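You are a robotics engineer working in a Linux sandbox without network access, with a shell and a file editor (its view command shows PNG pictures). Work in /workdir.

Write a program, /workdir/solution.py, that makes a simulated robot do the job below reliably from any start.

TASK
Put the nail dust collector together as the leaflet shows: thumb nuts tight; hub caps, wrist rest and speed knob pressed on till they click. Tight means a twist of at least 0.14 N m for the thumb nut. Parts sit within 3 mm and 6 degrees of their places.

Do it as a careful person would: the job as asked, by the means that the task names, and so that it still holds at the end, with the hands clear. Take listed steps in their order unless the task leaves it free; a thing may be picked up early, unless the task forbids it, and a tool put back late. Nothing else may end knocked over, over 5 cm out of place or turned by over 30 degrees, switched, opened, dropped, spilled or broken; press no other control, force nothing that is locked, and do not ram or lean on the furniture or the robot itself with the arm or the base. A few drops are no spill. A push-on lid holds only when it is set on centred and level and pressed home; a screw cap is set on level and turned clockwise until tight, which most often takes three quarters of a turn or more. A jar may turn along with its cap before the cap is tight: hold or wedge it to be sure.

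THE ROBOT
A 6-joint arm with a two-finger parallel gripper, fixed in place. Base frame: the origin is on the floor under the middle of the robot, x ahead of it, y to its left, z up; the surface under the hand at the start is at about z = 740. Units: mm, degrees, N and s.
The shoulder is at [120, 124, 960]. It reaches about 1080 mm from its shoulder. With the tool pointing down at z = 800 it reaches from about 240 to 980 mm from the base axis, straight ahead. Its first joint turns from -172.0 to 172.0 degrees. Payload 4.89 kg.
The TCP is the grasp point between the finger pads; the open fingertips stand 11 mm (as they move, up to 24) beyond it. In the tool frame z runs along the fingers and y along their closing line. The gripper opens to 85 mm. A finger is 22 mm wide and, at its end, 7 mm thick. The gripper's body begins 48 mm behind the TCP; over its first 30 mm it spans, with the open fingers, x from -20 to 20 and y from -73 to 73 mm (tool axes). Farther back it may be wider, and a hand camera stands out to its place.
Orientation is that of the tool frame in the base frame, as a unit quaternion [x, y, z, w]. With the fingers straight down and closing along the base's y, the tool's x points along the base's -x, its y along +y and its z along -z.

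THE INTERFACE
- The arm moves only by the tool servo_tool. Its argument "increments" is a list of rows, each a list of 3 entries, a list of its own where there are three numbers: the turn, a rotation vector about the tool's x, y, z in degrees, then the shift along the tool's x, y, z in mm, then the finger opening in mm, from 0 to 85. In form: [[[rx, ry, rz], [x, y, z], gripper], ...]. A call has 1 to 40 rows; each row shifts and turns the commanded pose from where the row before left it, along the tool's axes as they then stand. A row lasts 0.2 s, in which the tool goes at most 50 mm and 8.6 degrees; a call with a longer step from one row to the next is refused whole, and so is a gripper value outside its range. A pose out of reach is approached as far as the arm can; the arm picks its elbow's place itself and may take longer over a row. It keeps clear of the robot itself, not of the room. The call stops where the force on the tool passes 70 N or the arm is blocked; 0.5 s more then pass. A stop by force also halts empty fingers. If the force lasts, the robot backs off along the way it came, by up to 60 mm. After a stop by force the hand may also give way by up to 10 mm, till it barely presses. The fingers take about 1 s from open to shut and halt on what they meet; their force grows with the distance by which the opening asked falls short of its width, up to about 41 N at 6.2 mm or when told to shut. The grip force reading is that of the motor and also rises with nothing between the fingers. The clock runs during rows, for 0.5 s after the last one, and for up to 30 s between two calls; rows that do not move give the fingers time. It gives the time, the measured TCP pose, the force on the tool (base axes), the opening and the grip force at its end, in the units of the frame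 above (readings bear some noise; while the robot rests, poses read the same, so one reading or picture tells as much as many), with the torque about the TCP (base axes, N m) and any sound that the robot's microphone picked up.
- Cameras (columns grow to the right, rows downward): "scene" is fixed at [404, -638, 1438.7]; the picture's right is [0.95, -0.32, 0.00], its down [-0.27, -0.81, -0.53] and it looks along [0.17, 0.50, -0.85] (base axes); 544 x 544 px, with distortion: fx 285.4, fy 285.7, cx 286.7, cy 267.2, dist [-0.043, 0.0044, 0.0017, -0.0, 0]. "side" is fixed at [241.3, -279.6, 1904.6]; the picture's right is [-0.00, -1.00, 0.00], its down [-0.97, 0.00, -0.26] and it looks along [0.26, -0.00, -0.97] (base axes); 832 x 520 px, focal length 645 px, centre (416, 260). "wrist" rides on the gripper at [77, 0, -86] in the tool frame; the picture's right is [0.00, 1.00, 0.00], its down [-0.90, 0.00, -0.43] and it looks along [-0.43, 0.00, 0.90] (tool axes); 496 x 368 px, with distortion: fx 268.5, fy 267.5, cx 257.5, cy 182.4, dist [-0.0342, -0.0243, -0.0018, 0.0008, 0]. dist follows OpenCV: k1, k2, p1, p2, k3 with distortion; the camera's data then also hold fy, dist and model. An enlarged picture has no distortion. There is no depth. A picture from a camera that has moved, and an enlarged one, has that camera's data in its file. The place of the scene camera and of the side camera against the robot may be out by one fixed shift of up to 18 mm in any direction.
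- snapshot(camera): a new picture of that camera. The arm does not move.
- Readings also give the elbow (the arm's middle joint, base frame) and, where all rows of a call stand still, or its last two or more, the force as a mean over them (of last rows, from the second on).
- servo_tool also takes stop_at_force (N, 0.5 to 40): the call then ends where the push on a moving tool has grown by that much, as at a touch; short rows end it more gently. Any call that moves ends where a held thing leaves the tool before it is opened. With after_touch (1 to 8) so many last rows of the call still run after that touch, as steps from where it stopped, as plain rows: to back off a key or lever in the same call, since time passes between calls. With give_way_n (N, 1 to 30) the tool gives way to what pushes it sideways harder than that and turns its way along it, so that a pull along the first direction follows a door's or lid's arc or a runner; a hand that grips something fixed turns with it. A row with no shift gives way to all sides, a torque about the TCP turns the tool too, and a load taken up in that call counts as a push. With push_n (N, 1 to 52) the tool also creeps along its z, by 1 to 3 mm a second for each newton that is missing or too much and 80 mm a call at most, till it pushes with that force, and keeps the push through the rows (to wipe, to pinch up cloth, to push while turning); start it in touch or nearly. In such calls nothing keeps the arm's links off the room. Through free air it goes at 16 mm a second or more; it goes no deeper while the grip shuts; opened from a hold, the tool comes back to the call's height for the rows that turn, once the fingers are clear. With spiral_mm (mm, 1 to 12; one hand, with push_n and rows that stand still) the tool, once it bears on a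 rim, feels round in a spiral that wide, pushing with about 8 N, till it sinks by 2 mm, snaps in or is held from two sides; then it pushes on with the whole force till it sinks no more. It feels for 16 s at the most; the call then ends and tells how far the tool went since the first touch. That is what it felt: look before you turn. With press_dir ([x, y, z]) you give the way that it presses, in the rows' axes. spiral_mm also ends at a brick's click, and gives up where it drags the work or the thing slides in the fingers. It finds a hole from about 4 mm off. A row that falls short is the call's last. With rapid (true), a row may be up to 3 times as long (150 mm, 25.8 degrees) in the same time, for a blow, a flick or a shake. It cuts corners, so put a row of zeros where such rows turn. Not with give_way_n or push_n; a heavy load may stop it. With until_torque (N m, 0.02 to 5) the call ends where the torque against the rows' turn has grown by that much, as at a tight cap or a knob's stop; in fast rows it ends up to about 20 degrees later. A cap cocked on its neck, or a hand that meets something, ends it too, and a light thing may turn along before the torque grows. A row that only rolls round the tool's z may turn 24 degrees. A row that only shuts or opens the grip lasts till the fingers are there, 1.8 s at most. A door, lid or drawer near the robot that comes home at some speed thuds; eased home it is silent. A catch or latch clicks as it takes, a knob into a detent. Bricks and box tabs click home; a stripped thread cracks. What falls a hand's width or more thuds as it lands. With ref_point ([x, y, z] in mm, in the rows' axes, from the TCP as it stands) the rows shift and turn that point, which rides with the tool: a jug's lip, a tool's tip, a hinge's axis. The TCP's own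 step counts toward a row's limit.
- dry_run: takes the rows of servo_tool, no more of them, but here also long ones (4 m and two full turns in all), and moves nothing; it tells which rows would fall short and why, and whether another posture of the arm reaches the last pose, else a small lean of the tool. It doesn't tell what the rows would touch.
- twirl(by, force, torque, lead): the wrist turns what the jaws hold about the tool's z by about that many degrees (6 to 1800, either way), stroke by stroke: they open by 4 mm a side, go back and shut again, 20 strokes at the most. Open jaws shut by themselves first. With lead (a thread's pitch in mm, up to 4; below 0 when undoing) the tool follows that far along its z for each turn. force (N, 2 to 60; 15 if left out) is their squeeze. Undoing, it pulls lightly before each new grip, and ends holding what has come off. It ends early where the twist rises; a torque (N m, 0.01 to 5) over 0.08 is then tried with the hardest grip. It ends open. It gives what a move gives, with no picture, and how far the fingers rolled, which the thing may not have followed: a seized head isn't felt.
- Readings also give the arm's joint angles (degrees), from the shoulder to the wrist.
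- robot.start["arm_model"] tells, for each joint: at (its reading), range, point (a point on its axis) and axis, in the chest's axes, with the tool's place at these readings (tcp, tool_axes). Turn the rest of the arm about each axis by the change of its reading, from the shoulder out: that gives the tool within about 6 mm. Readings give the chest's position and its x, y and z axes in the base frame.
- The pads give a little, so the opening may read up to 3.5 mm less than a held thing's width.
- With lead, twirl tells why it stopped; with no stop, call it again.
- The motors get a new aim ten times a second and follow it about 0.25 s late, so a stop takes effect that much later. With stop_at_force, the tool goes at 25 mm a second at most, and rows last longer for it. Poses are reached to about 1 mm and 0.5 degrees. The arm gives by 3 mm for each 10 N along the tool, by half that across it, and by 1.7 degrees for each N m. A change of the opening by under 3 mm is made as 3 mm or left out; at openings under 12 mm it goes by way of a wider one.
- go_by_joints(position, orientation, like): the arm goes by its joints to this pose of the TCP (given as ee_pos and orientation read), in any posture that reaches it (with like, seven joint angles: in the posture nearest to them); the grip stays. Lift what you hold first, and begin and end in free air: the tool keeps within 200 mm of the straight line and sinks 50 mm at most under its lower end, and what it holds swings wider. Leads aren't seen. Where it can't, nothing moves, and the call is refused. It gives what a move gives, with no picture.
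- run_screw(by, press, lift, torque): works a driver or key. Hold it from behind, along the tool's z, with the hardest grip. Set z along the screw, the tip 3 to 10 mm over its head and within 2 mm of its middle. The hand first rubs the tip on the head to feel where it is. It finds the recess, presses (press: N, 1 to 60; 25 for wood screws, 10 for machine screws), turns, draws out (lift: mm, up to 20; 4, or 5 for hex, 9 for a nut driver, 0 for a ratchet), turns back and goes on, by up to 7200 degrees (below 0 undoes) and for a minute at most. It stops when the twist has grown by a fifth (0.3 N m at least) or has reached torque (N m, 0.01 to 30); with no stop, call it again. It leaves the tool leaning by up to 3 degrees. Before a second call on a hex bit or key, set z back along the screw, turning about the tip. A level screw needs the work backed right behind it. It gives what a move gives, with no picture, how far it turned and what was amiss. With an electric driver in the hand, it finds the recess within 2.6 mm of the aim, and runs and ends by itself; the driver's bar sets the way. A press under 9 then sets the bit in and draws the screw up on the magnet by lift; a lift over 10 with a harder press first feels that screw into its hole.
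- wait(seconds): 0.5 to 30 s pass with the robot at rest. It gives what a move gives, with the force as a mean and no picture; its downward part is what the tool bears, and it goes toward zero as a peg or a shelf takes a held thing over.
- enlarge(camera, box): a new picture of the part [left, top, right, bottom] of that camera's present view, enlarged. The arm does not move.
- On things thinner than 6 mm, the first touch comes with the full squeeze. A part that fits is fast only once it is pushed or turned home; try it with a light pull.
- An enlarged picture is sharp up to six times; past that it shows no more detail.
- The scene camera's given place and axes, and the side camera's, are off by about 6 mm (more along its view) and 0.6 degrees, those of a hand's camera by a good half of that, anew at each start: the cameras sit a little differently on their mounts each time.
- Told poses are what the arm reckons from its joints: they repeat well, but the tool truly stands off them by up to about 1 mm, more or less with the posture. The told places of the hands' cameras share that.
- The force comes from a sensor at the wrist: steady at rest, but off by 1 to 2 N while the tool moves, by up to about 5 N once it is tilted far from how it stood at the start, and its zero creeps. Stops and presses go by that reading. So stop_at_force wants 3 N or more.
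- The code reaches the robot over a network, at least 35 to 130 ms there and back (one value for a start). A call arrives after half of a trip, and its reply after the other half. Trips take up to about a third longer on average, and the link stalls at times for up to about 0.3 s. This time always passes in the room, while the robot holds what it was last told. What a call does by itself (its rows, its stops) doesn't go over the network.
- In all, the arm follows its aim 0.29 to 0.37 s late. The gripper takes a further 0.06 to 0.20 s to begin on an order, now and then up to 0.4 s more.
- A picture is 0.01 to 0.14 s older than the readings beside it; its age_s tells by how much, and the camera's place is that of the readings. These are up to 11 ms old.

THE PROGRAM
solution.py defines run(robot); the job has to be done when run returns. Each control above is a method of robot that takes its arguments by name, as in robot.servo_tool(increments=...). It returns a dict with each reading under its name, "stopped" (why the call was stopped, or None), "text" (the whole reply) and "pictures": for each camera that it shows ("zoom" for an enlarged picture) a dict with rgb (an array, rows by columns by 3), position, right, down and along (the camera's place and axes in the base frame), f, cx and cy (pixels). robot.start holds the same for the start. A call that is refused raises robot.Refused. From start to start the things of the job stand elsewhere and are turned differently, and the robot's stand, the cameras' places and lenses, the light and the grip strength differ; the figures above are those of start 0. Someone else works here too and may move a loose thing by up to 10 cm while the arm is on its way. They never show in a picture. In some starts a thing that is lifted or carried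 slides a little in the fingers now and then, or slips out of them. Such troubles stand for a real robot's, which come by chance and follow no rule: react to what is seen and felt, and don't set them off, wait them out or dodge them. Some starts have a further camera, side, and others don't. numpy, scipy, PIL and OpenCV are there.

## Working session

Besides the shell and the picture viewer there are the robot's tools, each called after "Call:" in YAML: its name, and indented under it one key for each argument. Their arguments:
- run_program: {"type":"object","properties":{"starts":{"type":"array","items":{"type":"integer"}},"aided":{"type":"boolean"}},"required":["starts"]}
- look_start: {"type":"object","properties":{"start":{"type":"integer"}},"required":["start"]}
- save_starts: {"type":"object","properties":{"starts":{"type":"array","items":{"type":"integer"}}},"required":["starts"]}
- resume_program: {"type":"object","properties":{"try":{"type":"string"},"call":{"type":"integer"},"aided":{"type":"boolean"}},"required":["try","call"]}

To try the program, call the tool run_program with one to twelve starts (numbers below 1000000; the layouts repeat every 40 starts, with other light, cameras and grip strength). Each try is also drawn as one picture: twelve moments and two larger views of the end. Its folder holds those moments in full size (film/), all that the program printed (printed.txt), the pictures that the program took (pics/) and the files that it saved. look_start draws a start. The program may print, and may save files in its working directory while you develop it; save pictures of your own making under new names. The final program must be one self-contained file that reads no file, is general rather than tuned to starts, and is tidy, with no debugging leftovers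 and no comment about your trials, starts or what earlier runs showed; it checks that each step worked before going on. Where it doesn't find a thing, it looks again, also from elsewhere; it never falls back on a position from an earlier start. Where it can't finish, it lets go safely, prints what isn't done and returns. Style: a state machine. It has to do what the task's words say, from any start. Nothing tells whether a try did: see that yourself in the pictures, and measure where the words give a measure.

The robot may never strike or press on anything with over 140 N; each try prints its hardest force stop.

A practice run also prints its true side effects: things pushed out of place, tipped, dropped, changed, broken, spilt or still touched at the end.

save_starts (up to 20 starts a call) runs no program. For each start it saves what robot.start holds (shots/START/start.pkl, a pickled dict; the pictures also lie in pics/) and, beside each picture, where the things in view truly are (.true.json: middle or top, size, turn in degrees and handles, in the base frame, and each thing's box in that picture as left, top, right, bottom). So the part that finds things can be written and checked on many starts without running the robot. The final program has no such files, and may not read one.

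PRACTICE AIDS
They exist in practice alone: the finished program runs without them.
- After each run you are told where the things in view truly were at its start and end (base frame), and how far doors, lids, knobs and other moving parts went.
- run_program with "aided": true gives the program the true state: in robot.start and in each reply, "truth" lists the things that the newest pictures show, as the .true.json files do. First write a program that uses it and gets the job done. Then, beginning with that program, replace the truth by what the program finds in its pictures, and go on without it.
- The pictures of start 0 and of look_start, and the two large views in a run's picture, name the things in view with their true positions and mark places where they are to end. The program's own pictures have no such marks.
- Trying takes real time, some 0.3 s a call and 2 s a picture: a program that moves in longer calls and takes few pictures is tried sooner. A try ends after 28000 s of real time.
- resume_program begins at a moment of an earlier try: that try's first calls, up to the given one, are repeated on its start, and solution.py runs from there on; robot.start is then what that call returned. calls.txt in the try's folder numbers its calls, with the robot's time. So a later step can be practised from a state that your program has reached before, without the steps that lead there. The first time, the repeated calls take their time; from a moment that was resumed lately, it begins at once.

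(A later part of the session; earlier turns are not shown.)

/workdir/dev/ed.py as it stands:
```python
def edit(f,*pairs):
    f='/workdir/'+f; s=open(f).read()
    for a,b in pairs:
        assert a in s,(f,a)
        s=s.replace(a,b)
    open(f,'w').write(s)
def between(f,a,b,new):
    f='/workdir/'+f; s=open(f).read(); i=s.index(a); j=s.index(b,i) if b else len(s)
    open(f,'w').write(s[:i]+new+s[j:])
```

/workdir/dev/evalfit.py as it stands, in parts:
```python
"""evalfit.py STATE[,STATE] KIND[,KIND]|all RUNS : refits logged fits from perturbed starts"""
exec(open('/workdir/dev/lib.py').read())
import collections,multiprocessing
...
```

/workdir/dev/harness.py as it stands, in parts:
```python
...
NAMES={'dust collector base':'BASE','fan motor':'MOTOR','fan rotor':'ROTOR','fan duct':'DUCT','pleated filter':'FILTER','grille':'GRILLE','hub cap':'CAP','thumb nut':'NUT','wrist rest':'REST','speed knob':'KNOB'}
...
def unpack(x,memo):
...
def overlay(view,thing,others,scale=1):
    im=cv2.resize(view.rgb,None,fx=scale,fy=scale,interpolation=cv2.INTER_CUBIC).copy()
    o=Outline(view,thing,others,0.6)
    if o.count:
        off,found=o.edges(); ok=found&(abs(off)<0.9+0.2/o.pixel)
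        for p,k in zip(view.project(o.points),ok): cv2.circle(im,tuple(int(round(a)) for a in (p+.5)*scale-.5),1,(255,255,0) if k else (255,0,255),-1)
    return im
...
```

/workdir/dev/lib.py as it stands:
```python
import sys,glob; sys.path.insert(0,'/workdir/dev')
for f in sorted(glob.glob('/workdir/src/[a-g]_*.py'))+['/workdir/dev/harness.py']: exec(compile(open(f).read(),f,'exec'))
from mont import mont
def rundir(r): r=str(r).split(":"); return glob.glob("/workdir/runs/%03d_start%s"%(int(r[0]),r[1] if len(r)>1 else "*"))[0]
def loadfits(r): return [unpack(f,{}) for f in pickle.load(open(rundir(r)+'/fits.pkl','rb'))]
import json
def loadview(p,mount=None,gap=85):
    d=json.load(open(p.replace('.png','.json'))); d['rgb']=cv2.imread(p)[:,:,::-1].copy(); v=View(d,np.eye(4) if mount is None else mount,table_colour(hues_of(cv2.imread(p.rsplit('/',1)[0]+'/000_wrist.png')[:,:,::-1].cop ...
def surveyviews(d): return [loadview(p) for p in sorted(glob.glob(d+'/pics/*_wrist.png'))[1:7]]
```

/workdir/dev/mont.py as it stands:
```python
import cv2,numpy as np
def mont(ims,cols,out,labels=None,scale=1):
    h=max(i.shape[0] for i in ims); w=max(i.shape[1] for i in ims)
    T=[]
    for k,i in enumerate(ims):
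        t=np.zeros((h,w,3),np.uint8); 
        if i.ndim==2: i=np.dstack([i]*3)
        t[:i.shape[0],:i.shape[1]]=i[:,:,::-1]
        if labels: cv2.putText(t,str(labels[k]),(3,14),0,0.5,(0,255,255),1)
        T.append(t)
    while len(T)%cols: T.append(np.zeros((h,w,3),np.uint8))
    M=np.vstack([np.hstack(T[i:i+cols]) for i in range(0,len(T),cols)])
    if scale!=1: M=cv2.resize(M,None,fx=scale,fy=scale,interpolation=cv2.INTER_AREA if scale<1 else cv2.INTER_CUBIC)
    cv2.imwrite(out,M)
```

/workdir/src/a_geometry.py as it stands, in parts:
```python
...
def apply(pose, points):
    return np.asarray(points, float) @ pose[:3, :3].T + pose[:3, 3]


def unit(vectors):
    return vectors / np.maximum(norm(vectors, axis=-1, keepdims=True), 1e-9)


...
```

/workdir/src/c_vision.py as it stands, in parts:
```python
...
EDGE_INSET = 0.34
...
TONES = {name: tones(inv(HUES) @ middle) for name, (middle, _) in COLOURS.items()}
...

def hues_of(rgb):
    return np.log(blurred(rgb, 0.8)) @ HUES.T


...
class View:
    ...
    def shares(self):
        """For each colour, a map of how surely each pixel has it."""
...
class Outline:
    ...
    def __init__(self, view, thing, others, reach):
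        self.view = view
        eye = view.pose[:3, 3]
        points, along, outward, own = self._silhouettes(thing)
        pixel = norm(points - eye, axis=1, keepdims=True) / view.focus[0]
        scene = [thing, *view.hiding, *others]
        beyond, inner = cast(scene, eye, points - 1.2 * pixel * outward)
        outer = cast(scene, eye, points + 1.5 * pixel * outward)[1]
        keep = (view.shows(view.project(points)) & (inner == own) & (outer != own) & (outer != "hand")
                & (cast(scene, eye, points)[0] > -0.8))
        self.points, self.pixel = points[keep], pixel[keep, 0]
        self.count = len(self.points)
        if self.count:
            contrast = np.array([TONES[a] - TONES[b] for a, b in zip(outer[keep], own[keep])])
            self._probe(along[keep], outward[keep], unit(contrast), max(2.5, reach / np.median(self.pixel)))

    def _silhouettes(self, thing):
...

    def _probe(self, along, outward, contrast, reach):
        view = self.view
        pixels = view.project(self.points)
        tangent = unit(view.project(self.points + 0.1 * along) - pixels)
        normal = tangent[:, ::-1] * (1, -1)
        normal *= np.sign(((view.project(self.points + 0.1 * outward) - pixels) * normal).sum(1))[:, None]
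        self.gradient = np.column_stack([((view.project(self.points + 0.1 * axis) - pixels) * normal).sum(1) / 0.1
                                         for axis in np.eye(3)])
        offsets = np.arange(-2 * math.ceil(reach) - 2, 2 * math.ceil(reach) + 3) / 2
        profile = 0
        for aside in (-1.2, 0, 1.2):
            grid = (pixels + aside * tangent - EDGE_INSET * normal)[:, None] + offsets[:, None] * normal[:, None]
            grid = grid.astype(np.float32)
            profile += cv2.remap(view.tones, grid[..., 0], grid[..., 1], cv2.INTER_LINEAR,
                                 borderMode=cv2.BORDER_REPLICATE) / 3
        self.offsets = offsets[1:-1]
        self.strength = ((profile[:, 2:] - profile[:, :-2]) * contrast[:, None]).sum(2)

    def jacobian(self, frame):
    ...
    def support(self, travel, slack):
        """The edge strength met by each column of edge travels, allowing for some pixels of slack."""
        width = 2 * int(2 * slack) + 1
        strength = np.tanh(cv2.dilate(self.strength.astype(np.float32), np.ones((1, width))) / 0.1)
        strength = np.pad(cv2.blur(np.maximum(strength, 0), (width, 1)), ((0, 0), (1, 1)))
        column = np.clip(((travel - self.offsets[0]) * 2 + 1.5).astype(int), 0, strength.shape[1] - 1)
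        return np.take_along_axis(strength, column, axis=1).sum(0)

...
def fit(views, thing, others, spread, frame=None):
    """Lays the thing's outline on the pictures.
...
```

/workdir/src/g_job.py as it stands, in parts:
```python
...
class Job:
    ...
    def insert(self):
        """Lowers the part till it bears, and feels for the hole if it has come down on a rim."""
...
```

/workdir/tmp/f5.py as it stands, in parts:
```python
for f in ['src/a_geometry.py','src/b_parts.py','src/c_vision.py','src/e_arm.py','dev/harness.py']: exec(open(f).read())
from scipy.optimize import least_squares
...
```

```bash
cd /workdir; cat > tmp/e1.py <<'E'
import sys; sys.path.insert(0,'/workdir/dev')
from ed import *
edit('src/c_vision.py',
('''            contrast = np.array([TONES[a] - TONES[b] for a, b in zip(outer[keep], own[keep])])
            self._probe(along[keep], outward[keep], unit(contrast), max(2.5, reach / np.median(self.pixel)))
''','''            self.own, self.outer = own[keep], outer[keep]
            self._probe(along[keep], outward[keep], max(2.5, reach / np.median(self.pixel)))
'''),
('def _probe(self, along, outward, contrast, reach):','def _probe(self, along, outward, reach):'),
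('''        profile = 0
        for aside in (-1.2, 0, 1.2):
            grid = (pixels + aside * tangent - EDGE_INSET * normal)[:, None] + offsets[:, None] * normal[:, None]
            grid = grid.astype(np.float32)
            profile += cv2.remap(view.tones, grid[..., 0], grid[..., 1], cv2.INTER_LINEAR,
                                 borderMode=cv2.BORDER_REPLICATE) / 3
        self.offsets = offsets[1:-1]
        self.strength = ((profile[:, 2:] - profile[:, :-2]) * contrast[:, None]).sum(2)
''','''        grid = (pixels - EDGE_INSET * normal)[:, None] + offsets[:, None] * normal[:, None]
        profile = sum(sample(view.tones, grid + aside * tangent[:, None]) for aside in (-1.2, 0, 1.2)) / 3
        contrast = unit(np.array([TONES[a] - TONES[b] for a, b in zip(self.outer, self.own)]))
        self.offsets, self.grid = offsets[1:-1], grid[:, 1:-1]
        self.strength = ((profile[:, 2:] - profile[:, :-2]) * contrast[:, None]).sum(2)

    @cached_property
    def evidence(self):
        """Like strength, from 0 to 1; an edge counts for less unless the right colours lie on its two sides."""
        sides = np.zeros(self.strength.shape, np.float32)
        for colours, sign in ((self.outer, 1), (self.own, -1)):
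            for colour in set(colours):
                sides[colours == colour] += sign * sample(self.view.shares[colour], self.grid[colours == colour])
        step = cv2.filter2D(sides, -1, np.array([[-0.2] * 5 + [0] * 3 + [0.2] * 5]), borderType=cv2.BORDER_REPLICATE)
        return (np.tanh(np.maximum(self.strength, 0) / 0.1) * np.clip(FLOOR + GAIN * step, FLOOR, 1)).astype(np.float32)
'''),
('''        strength = np.tanh(cv2.dilate(self.strength.astype(np.float32), np.ones((1, width))) / 0.1)
        strength = np.pad(cv2.blur(np.maximum(strength, 0), (width, 1)), ((0, 0), (1, 1)))
''','''        strength = np.pad(cv2.blur(cv2.dilate(self.evidence, np.ones((1, width))), (width, 1)), ((0, 0), (1, 1)))
'''),
('''def hues_of(rgb):''','''FLOOR, GAIN = 0.3, 0.7


def sample(image, pixels):
    """The image's values at a grid of pixels."""
    return cv2.remap(image, pixels.astype(np.float32), None, cv2.INTER_LINEAR, borderMode=cv2.BORDER_REPLICATE)


def hues_of(rgb):'''))
E
python tmp/e1.py; time python dev/evalfit.py locate,pick all 16,17
```

```text
('locate', 'fan duct') 32 med 0.80 bad 0 q med 0.95 min 0.78 []
('locate', 'fan motor') 74 med 1.07 bad 0 q med 0.85 min 0.64 []
('locate', 'fan rotor') 82 med 0.99 bad 0 q med 0.69 min 0.58 []
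('locate', 'filter') 32 med 1.01 bad 2 q med 0.85 min 0.71 ['17:42/56:3']
('locate', 'grille') 58 med 0.99 bad 2 q med 0.90 min 0.62 ['17:51/62:3']
('locate', 'hub cap') 80 med 1.02 bad 0 q med 0.98 min 0.95 []
('locate', 'speed knob') 38 med 0.82 bad 2 q med 0.90 min 0.59 ['17:48/4:3']
('locate', 'thumb nut') 144 med 0.81 bad 1 q med 0.92 min 0.17 ['17:41/84:3']
('locate', 'wrist rest') 36 med 0.94 bad 2 q med 0.99 min 0.91 ['17:51/108:3']
('pick', 'fan duct') 32 med 0.69 bad 0 q med 0.91 min 0.82 []
('pick', 'fan motor') 74 med 1.12 bad 2 q med 0.83 min 0.67 ['17:51/11:3']
('pick', 'fan rotor') 76 med 0.93 bad 0 q med 0.66 min 0.52 []
('pick', 'filter') 32 med 1.59 bad 13 q med 0.79 min 0.64 ['16:12/48:4', '16:29/54:4', '17:42/57:3', '17:43/58:3', '17:45/53:3', '17:49/55:3']
('pick', 'grille') 56 med 1.04 bad 2 q med 0.82 min 0.63 ['17:51/63:4']
('pick', 'hub cap') 80 med 0.99 bad 0 q med 0.90 min 0.72 []
('pick', 'speed knob') 38 med 1.03 bad 2 q med 0.88 min 0.57 ['17:48/5:5']
('pick', 'thumb nut') 142 med 0.99 bad 0 q med 0.80 min 0.59 []
('pick', 'wrist rest') 34 med 0.94 bad 0 q med 0.99 min 0.95 []
real	1m49.749s
user	3m32.594s
sys	0m4.523s
```

```bash
cd /workdir; cat > dev/refit.py <<'E'
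"""refit.py RUN:START/IDX ... : refits and shows"""
exec(open('/workdir/dev/lib.py').read())
ims=[];L=[];C={}
for a in sys.argv[1:]:
    r,i=a.split('/')
    if r not in C: C[r]=pickle.load(open(rundir(r)+'/fits.pkl','rb'))
    f=unpack(C[r][int(i)],{}); t,q=fit(f['views'],f['thing'],f['others'],f['spread'],f['frame'])
    c=[x for x in f['truth'] if NAMES.get(x['name']) and globals()[NAMES[x['name']]].name==t.kind.name]; mid=apply(t.pose,(0,0,t.kind.height/2))
    e=min((mid-x['centre'] for x in c),key=norm).round(1) if c else ''
    for v in f['views'][:2]: ims.append(overlay(v,t,f['others'])); L.append('%s %s q=%.2f %s'%(a,f['state'],q,e))
mont(ims,4 if len(ims)!=6 else 3,'/workdir/tmp/a.png',labels=L,scale=1)
E
python dev/refit.py 17:42/56 17:48/4 17:48/5 17:41/84 17:51/62 17:51/63 17:51/11 17:51/108
```

```text
(no output)
```

View /workdir/tmp/a.png

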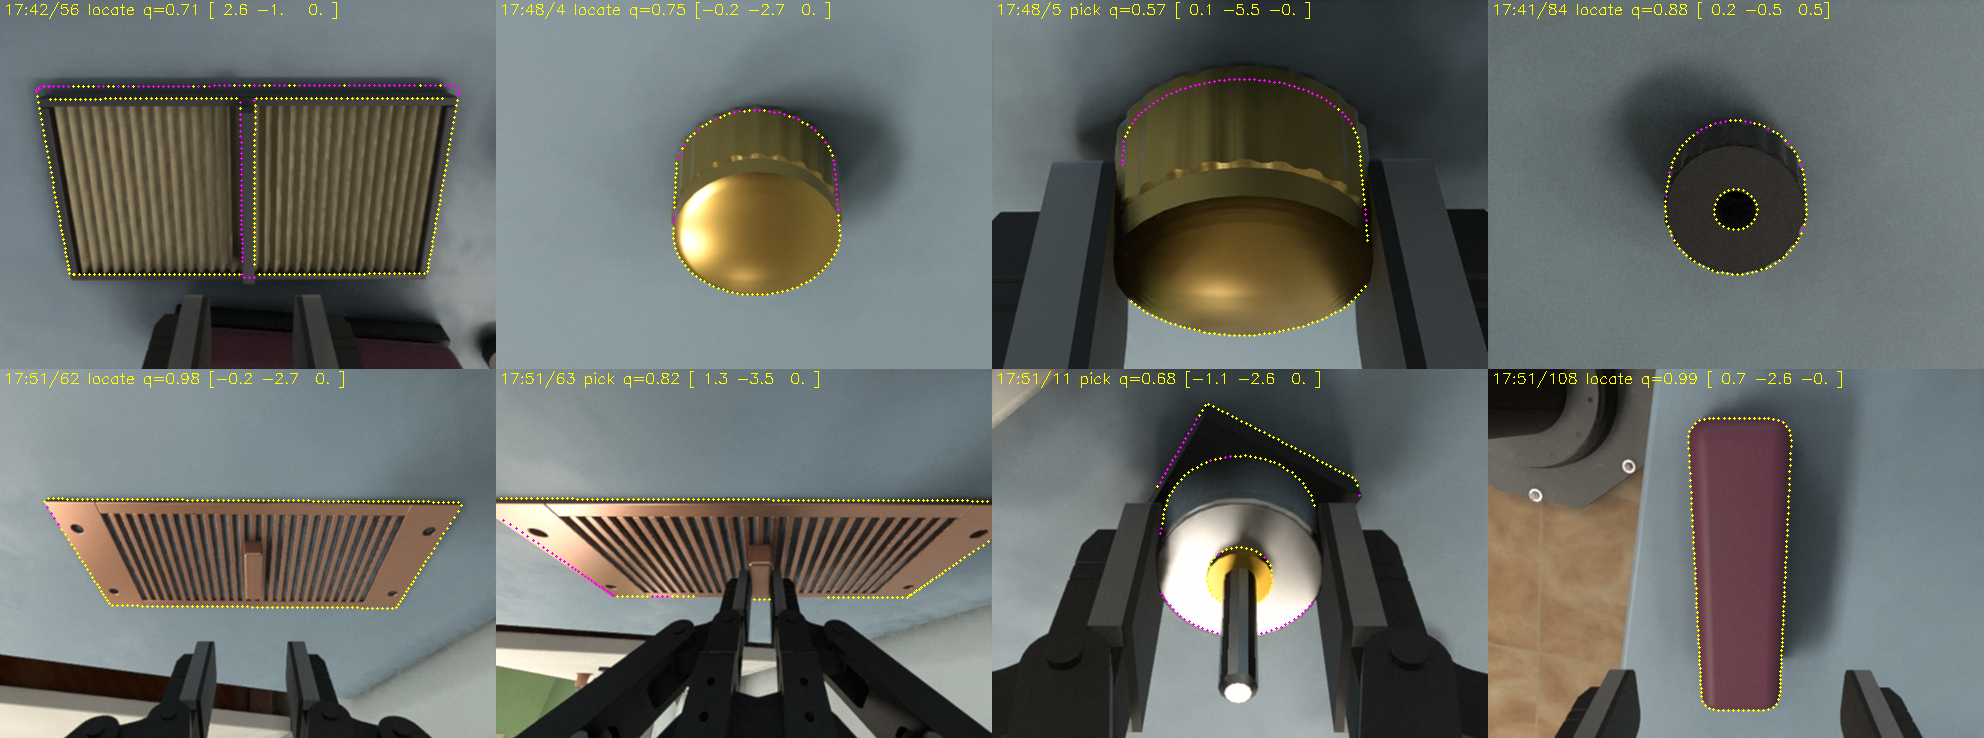

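```bash
cd /workdir; ls; wc -l src/*.py; ls runs | tail -20; ls runs/018_*/
```

```text
build.py
dev
pics
runs
shots
solution.py
src
start0
tmp
  136 src/a_geometry.py
  160 src/b_parts.py
  292 src/c_vision.py
  102 src/d_search.py
  217 src/e_arm.py
  245 src/f_pilot.py
  419 src/g_job.py
    7 src/h_run.py
 1578 total
016_start29
016_start7
017_start41
017_start42
017_start43
017_start44
017_start45
017_start46
017_start47
017_start48
017_start49
017_start50
017_start51
017_start53
018_start51
018_start54
018_start55
018_start56
018_start57
018_start58
runs/018_start51/:
calls.txt
drop1.pkl
drop2.pkl
drop3.pkl
drop4.pkl
drop5.pkl
drop6.pkl
film
film.png
log.txt
pics
points.pkl
printed.txt
solution.py

runs/018_start54/:
calls.txt
film
film.png
log.txt
pics
points.pkl
printed.txt
solution.py

runs/018_start55/:
calls.txt
drop1.pkl
drop2.pkl
drop3.pkl
film
film.png
log.txt
pics
points.pkl
printed.txt
solution.py

runs/018_start56/:
calls.txt
drop1.pkl
drop2.pkl
drop3.pkl
drop4.pkl
drop5.pkl
drop6.pkl
film
film.png
log.txt
pics
points.pkl
printed.txt
solution.py

runs/018_start57/:
calls.txt
drop1.pkl
drop2.pkl
drop3.pkl
drop4.pkl
drop5.pkl
drop6.pkl
film
film.png
log.txt
pics
points.pkl
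printed.txt
solution.py

runs/018_start58/:
calls.txt
drop1.pkl
drop2.pkl
drop3.pkl
drop4.pkl
drop5.pkl
drop6.pkl
film
film.png
log.txt
pics
points.pkl
printed.txt
solution.py
```

```bash
cd /workdir; cat src/a_geometry.py src/b_parts.py
```

```text
"""Puts the nail dust collector together as its leaflet shows.

Every part is known as a set of convex solids. The hand camera finds the parts by colour and then fits
their outlines; the same solids keep the arm clear of things. A state machine (class Job) takes the
parts one by one through locate, pick, carry, insert, fasten and check.
Units: mm, degrees, N. Poses are 4 x 4 matrices in the base frame.
"""
import itertools
import math
from dataclasses import dataclass
from functools import cached_property

import cv2
import numpy as np
from numpy.linalg import inv, norm
from scipy.spatial import ConvexHull
from scipy.spatial.transform import Rotation

TABLE_Z = 740.0
UP = np.array([0.0, 0.0, 1.0])


# ---------------------------------------------------------------- geometry

def shift(x=0.0, y=0.0, z=0.0):
    pose = np.eye(4)
    pose[:3, 3] = x, y, z
    return pose


def turn(x=0.0, y=0.0, z=0.0):
    """A turn by this rotation vector."""
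    pose = np.eye(4)
    pose[:3, :3] = cv2.Rodrigues(np.radians([float(x), float(y), float(z)]))[0]
    return pose


def flat(x, y, z, yaw=0.0):
    return shift(x, y, z) @ turn(z=yaw)


def nudge(step):
    """The pose for six numbers: a shift, then a rotation vector."""
    return shift(*step[:3]) @ turn(*step[3:])


def steps_of(pose):
    return np.r_[pose[:3, 3], Rotation.from_matrix(pose[:3, :3]).as_rotvec(degrees=True)]


def apply(pose, points):
    return np.asarray(points, float) @ pose[:3, :3].T + pose[:3, 3]


def unit(vectors):
    return vectors / np.maximum(norm(vectors, axis=-1, keepdims=True), 1e-9)


def wrap(angle, period=360.0):
    return (angle + period / 2) % period - period / 2


def yaw_of(pose):
    return math.degrees(math.atan2(pose[1, 0], pose[0, 0]))


def tilt_of(pose):
    return math.degrees(math.acos(np.clip(pose[2, 2], -1, 1)))


def heading(angle):
    return np.array([math.cos(math.radians(angle)), math.sin(math.radians(angle)), 0.0])


def hand_down(position, yaw, lean=0.0):
    """A tool pose with the fingers down and the camera looking toward yaw; lean swings the fingers that way."""
    return flat(*position, yaw) @ turn(y=180.0 - lean)


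class Solid:
    """A convex piece of a thing. Only pieces that are 'sharp' lend their outline to a fit."""

    def __init__(self, points, colour, sharp=True):
        self.points = np.asarray(points, float)
        self.planes = np.unique(ConvexHull(self.points).equations.round(5), axis=0)
        self.low, self.high = self.points.min(0), self.points.max(0)
        self.colour, self.sharp = colour, sharp

    def skin(self, spacing):
        """Points along all edges of the piece, at most this far apart."""
        pairs = {tuple(sorted(pair)) for face in ConvexHull(self.points).simplices
                 for pair in itertools.combinations(face, 2)}
        points = np.vstack([np.linspace(*self.points[[a, b]], 2 + int(norm(self.points[a] - self.points[b]) / spacing))
                            for a, b in pairs])
        return points[np.unique((points / (0.6 * spacing)).round(), axis=0, return_index=True)[1]]

    @cached_property
    def rim(self):
        return self.points if norm(self.high - self.low) < 100 else np.vstack([self.points, self.skin(25)])

    def distance(self, points):
        """How far each point is from the piece (a lower bound); below zero within it."""
        across = (points @ self.planes[:, :3].T + self.planes[:, 3]).max(1)
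        return np.where(across > 0, np.maximum(across, norm(points - np.clip(points, self.low, self.high), axis=1)), across)

    def inside(self, count):
        """Random points within the piece."""
        points = np.random.default_rng(0).uniform(self.low, self.high, (200 * count, 3))
        return points[self.distance(points) < 0][:count]


def box(xs, ys, zs, colour, sharp=True):
    return Solid(list(itertools.product(xs, ys, zs)), colour, sharp)


def lathe(rings, colour, at=(0, 0), sharp=True):
    """A round piece from its (radius, height) rings."""
    return Solid([radius * heading(angle) + (*at, z) for radius, z in rings for angle in range(0, 360, 12)],
                 colour, sharp)


def cushion(half_x, half_y, zs, fillet, colour):
    arc = (0, 22.5, 45, 67.5, 90)
    corner = [(half_x - fillet, half_y - fillet, (zs[1] - zs[0]) / 2 - fillet)
              + fillet * (math.cos(math.radians(up)) * heading(around) + math.sin(math.radians(up)) * UP)
              for up in arc for around in arc]
    points = np.vstack([np.array(corner) * signs for signs in itertools.product((1, -1), repeat=3)])
    return Solid(points + UP * sum(zs) / 2, colour)


def walls(half_x, half_y, thickness, zs, colour, at=(0, 0)):
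    (x, y), inner_x, inner_y = at, half_x - thickness, half_y - thickness
    return ([box((x + s * inner_x, x + s * half_x), (y - half_y, y + half_y), zs, colour) for s in (1, -1)]
            + [box((x - half_x, x + half_x), (y + s * inner_y, y + s * half_y), zs, colour) for s in (1, -1)])


# ---------------------------------------------------------------- the parts

class Kind:
    """A sort of thing. Its frame has its origin under its middle, on the face that it stands on.

    period: the turn after which it looks the same (0 for round things).
    grips: (width, direction of closing in its frame or None for any, height of the fingertips).
    """

    def __init__(self, name, solids, period, grips=()):
        self.name, self.solids, self.period, self.grips = name, solids, period, grips
        self.low = np.min([solid.low for solid in solids], axis=0)
        self.high = np.max([solid.high for solid in solids], axis=0)
        self.radius = max(norm(solid.points[:, :2], axis=1).max() for solid in solids)
        self.height = self.high[2]
        self.skin = np.vstack([solid.skin(4.0 if self.radius < 45 else 8.0) for solid in solids])

    @cached_property
    def filling(self):
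        """Points spread through the thing, in random order, and their colours."""
        solids = [solid for solid in self.solids if solid.sharp and solid.colour != "hole"]
        areas = np.array([ConvexHull(solid.points).area for solid in solids])
        groups = [solid.inside(math.ceil(200 * share)) for solid, share in zip(solids, areas / areas.sum())]
        colours = np.repeat([solid.colour for solid in solids], [len(group) for group in groups])
        order = np.random.default_rng(0).permutation(len(colours))
        return np.vstack(groups)[order], colours[order]


@dataclass(eq=False)
class Thing:
    kind: Kind
    pose: np.ndarray

    @property
    def place(self):
        return self.pose[:3, 3]

    @property
    def skin(self):
        return apply(self.pose, self.kind.skin)

    @property
    def bottom(self):
        return self.skin[:, 2].min()

    def distance(self, points):
        """How far each point is from the thing (a lower bound)."""
        local = apply(inv(self.pose), points)
        result = norm(local - np.clip(local, self.kind.low, self.kind.high), axis=1)
        near = np.flatnonzero(result < 80)
        if len(near):
            result[near] = np.min([solid.distance(local[near]) for solid in self.kind.solids], axis=0)
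        return result


NUT_PITCH, NUT_TORQUE = 0.8, 0.2
GRILLE_SLATS = [(x, y, 3) for x in (-80, 80) for y in (-20, 0, 20)]
POCKETS = [(46, 27), (-46, 27)]
STUDS = [(109, 59), (-109, -5), (-109, 59), (109, -5)]


def base_solids():
    solids = [box((-122, 122), (-87, 87), (5, 12), "white"),
              box((-122, 122), (-87, -35.5), (5.5, 34), "white"),
              lathe([(3, 34), (3, 44), (2, 45)], "steel", (88, -61))]
    solids += [lathe([(5, 34), (5, 45), (4, 46)], "steel", (x, -61)) for x in (-75, 25)]
    solids += [lathe([(2.5, 12), (2.5, 107), (1.5, 108)], "steel", at) for at in STUDS]
    solids += [box((x - 12, x + 12), (y - 2, y + 2), (12, 22), "white", False) for x in (-60, 60) for y in (-26, 80)]
    for at in POCKETS:
        solids += walls(21.4, 21.4, 3, (12, 20), "black", at)
    return solids


def rotor_solids():
    def blade(middle, span):
        return Solid([(14.5 + 23.7 * s) * heading(middle + 13 * s + u * (24 - 4.8 * s)) + UP * (5.9 + 3.7 * u + dz)
                      for s in span for u in (-1, -0.5, 0, 0.5, 1) for dz in (-0.5, 0.5)], "teal")

    return ([lathe([(14.9, 0), (14.9, 18)], "teal"), lathe([(3.35, 18), (3.35, 18.05)], "hole")]
            + [blade(k * 360 / 7, span) for k in range(7) for span in ((0, 0.5), (0.5, 1))])


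BASE = Kind("base", base_solids(), 360)
MOTOR = Kind("fan motor", [box((-18, 18), (-18, 18), (0, 6.5), "black"),
                           lathe([(16, 6.5), (16, 22.5), (15, 23.5)], "steel"),
                           lathe([(6, 23.5), (6, 25.5)], "gold"),
                           lathe([(3, 25.5), (3, 51), (2, 52)], "steel", sharp=False)], 90, [(32, None, 11)])
ROTOR = Kind("fan rotor", rotor_solids(), 360 / 7, [(30, None, 11.5)])
CAP = Kind("hub cap", [lathe([(9, 0), (9, 10.8), (6.3, 12), (3, 12.8), (0.1, 13)], "red")], 0, [(18, None, 2.5)])
DUCT = Kind("fan duct", walls(96, 50, 2.8, (0, 83), "white") + [box((-2, 2), (-48, 48), (21, 59.5), "white")],
            180, [(4, 0, 47)])
FILTER = Kind("filter", walls(92, 46, 4, (0, 10), "black") + [box((-89, 89), (-43, 43), (1, 8), "paper"),
                                                              box((-3, 3), (-41, 41), (3, 22), "black")],
              180, [(6, 0, 11.5)])
GRILLE = Kind("grille", [box((-119.5, 119.5), (-52.2, 52.2), (0, 3), "copper"), box((-6, 6), (-23.5, 23.5), (3, 16), "copper")],
              180, [(12, 0, 4.5), (48, 90, 4.5)])
NUT = Kind("thumb nut", [lathe([(9.8, 3.5), (9.8, 13)], "black"), lathe([(6.5, 0), (6.5, 3.5)], "black"),
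                         lathe([(3, 13), (3, 13.05)], "hole")], 0, [(20, None, 3)])
KNOB = Kind("speed knob", [lathe([(12.7, 0), (12.7, 14.5), (11, 15.5), (0.1, 16)], "gold")], 0, [(26, None, 3)])
REST = Kind("wrist rest", [box((-74.7, 74.7), (-20.8, 20.8), (0, 15), "black"),
                           cushion(75.9, 22.4, (15, 54), 8.2, "plum")], 180, [(45, 90, 40)])
LEAFLET = Kind("leaflet", [Solid([(x + dx, y, z) for x, z in ((0, 0), (151, 262)) for dx in (0, 3) for y in (-212, 212)],
                                 "white")], 360)
BEHIND_LEAFLET = Kind("stand and wall", [
    Solid([(x, y, z) for x, z in ((3, 0), (154, 262), (180, 0)) for y in (-211, 211)], "white", False),
    box((185, 300), (-900, 900), (0, 700), "table", False)], 360)
PARTS = (DUCT, GRILLE, FILTER, REST, ROTOR, MOTOR, KNOB, CAP, NUT)


@dataclass(eq=False)
class Seat:
    """Where a part belongs, in the frame of the base. The other figures are heights of the part over that place.

    hover: from here it goes straight down. guide: here it meets what guides it. entered: below this it is in.
    """
    kind: Kind
    pose: np.ndarray
    hover: float
    guide: float
    entered: float = 1.5
    joint: str = "loose"


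def leaflet_steps():
    return ([Seat(MOTOR, shift(*at, 12), 45, 8) for at in POCKETS]
            + [Seat(ROTOR, shift(*at, 38), 75, 26) for at in POCKETS]
            + [Seat(CAP, shift(*at, 56), 40, 8, 4.5, "click") for at in POCKETS]
            + [Seat(DUCT, shift(0, 27, 12), 115, 10),
               Seat(FILTER, shift(0, 27, 72.5), 70, 22.5),
               Seat(GRILLE, shift(0, 27, 95), 60, 13)]
            + [Seat(NUT, shift(*at, 98), 40, 10, 6.5, "thread") for at in STUDS]
            + [Seat(KNOB, shift(88, -61, 34), 40, 11, 6, "click"),
               Seat(REST, shift(-25, -61, 34), 90, 12, 7, "click")])


class Scene:
    """What is known to stand on the table. surface holds points at which the table is known to be."""

    def __init__(self):
        self.base = self.leaflet = None
        self.loose, self.filled, self.surface = [], [], []
        self.empty = leaflet_steps()

    def on_base(self, seat):
        return Thing(seat.kind, self.base.pose @ seat.pose)

    def assembly(self):
        """The base and all that is on it, as one kind of thing."""
        return Kind(BASE.name, BASE.solids + [Solid(apply(seat.pose, solid.points), solid.colour, solid.sharp)
                                              for seat in self.filled for solid in seat.kind.solids], 360)

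    def finished(self):
        """What will stand there when the job is done."""
        return [thing for thing in self.things() if thing not in self.loose] + [*map(self.on_base, self.empty)]

    def things(self, but=None):
        things = [self.leaflet, Thing(BEHIND_LEAFLET, self.leaflet.pose)] if self.leaflet else []
        things += [self.base, *map(self.on_base, self.filled)] if self.base else []
        return [thing for thing in things + self.loose
                if not (but and thing.kind is but.kind and norm(thing.place - but.place) < 5)]
```

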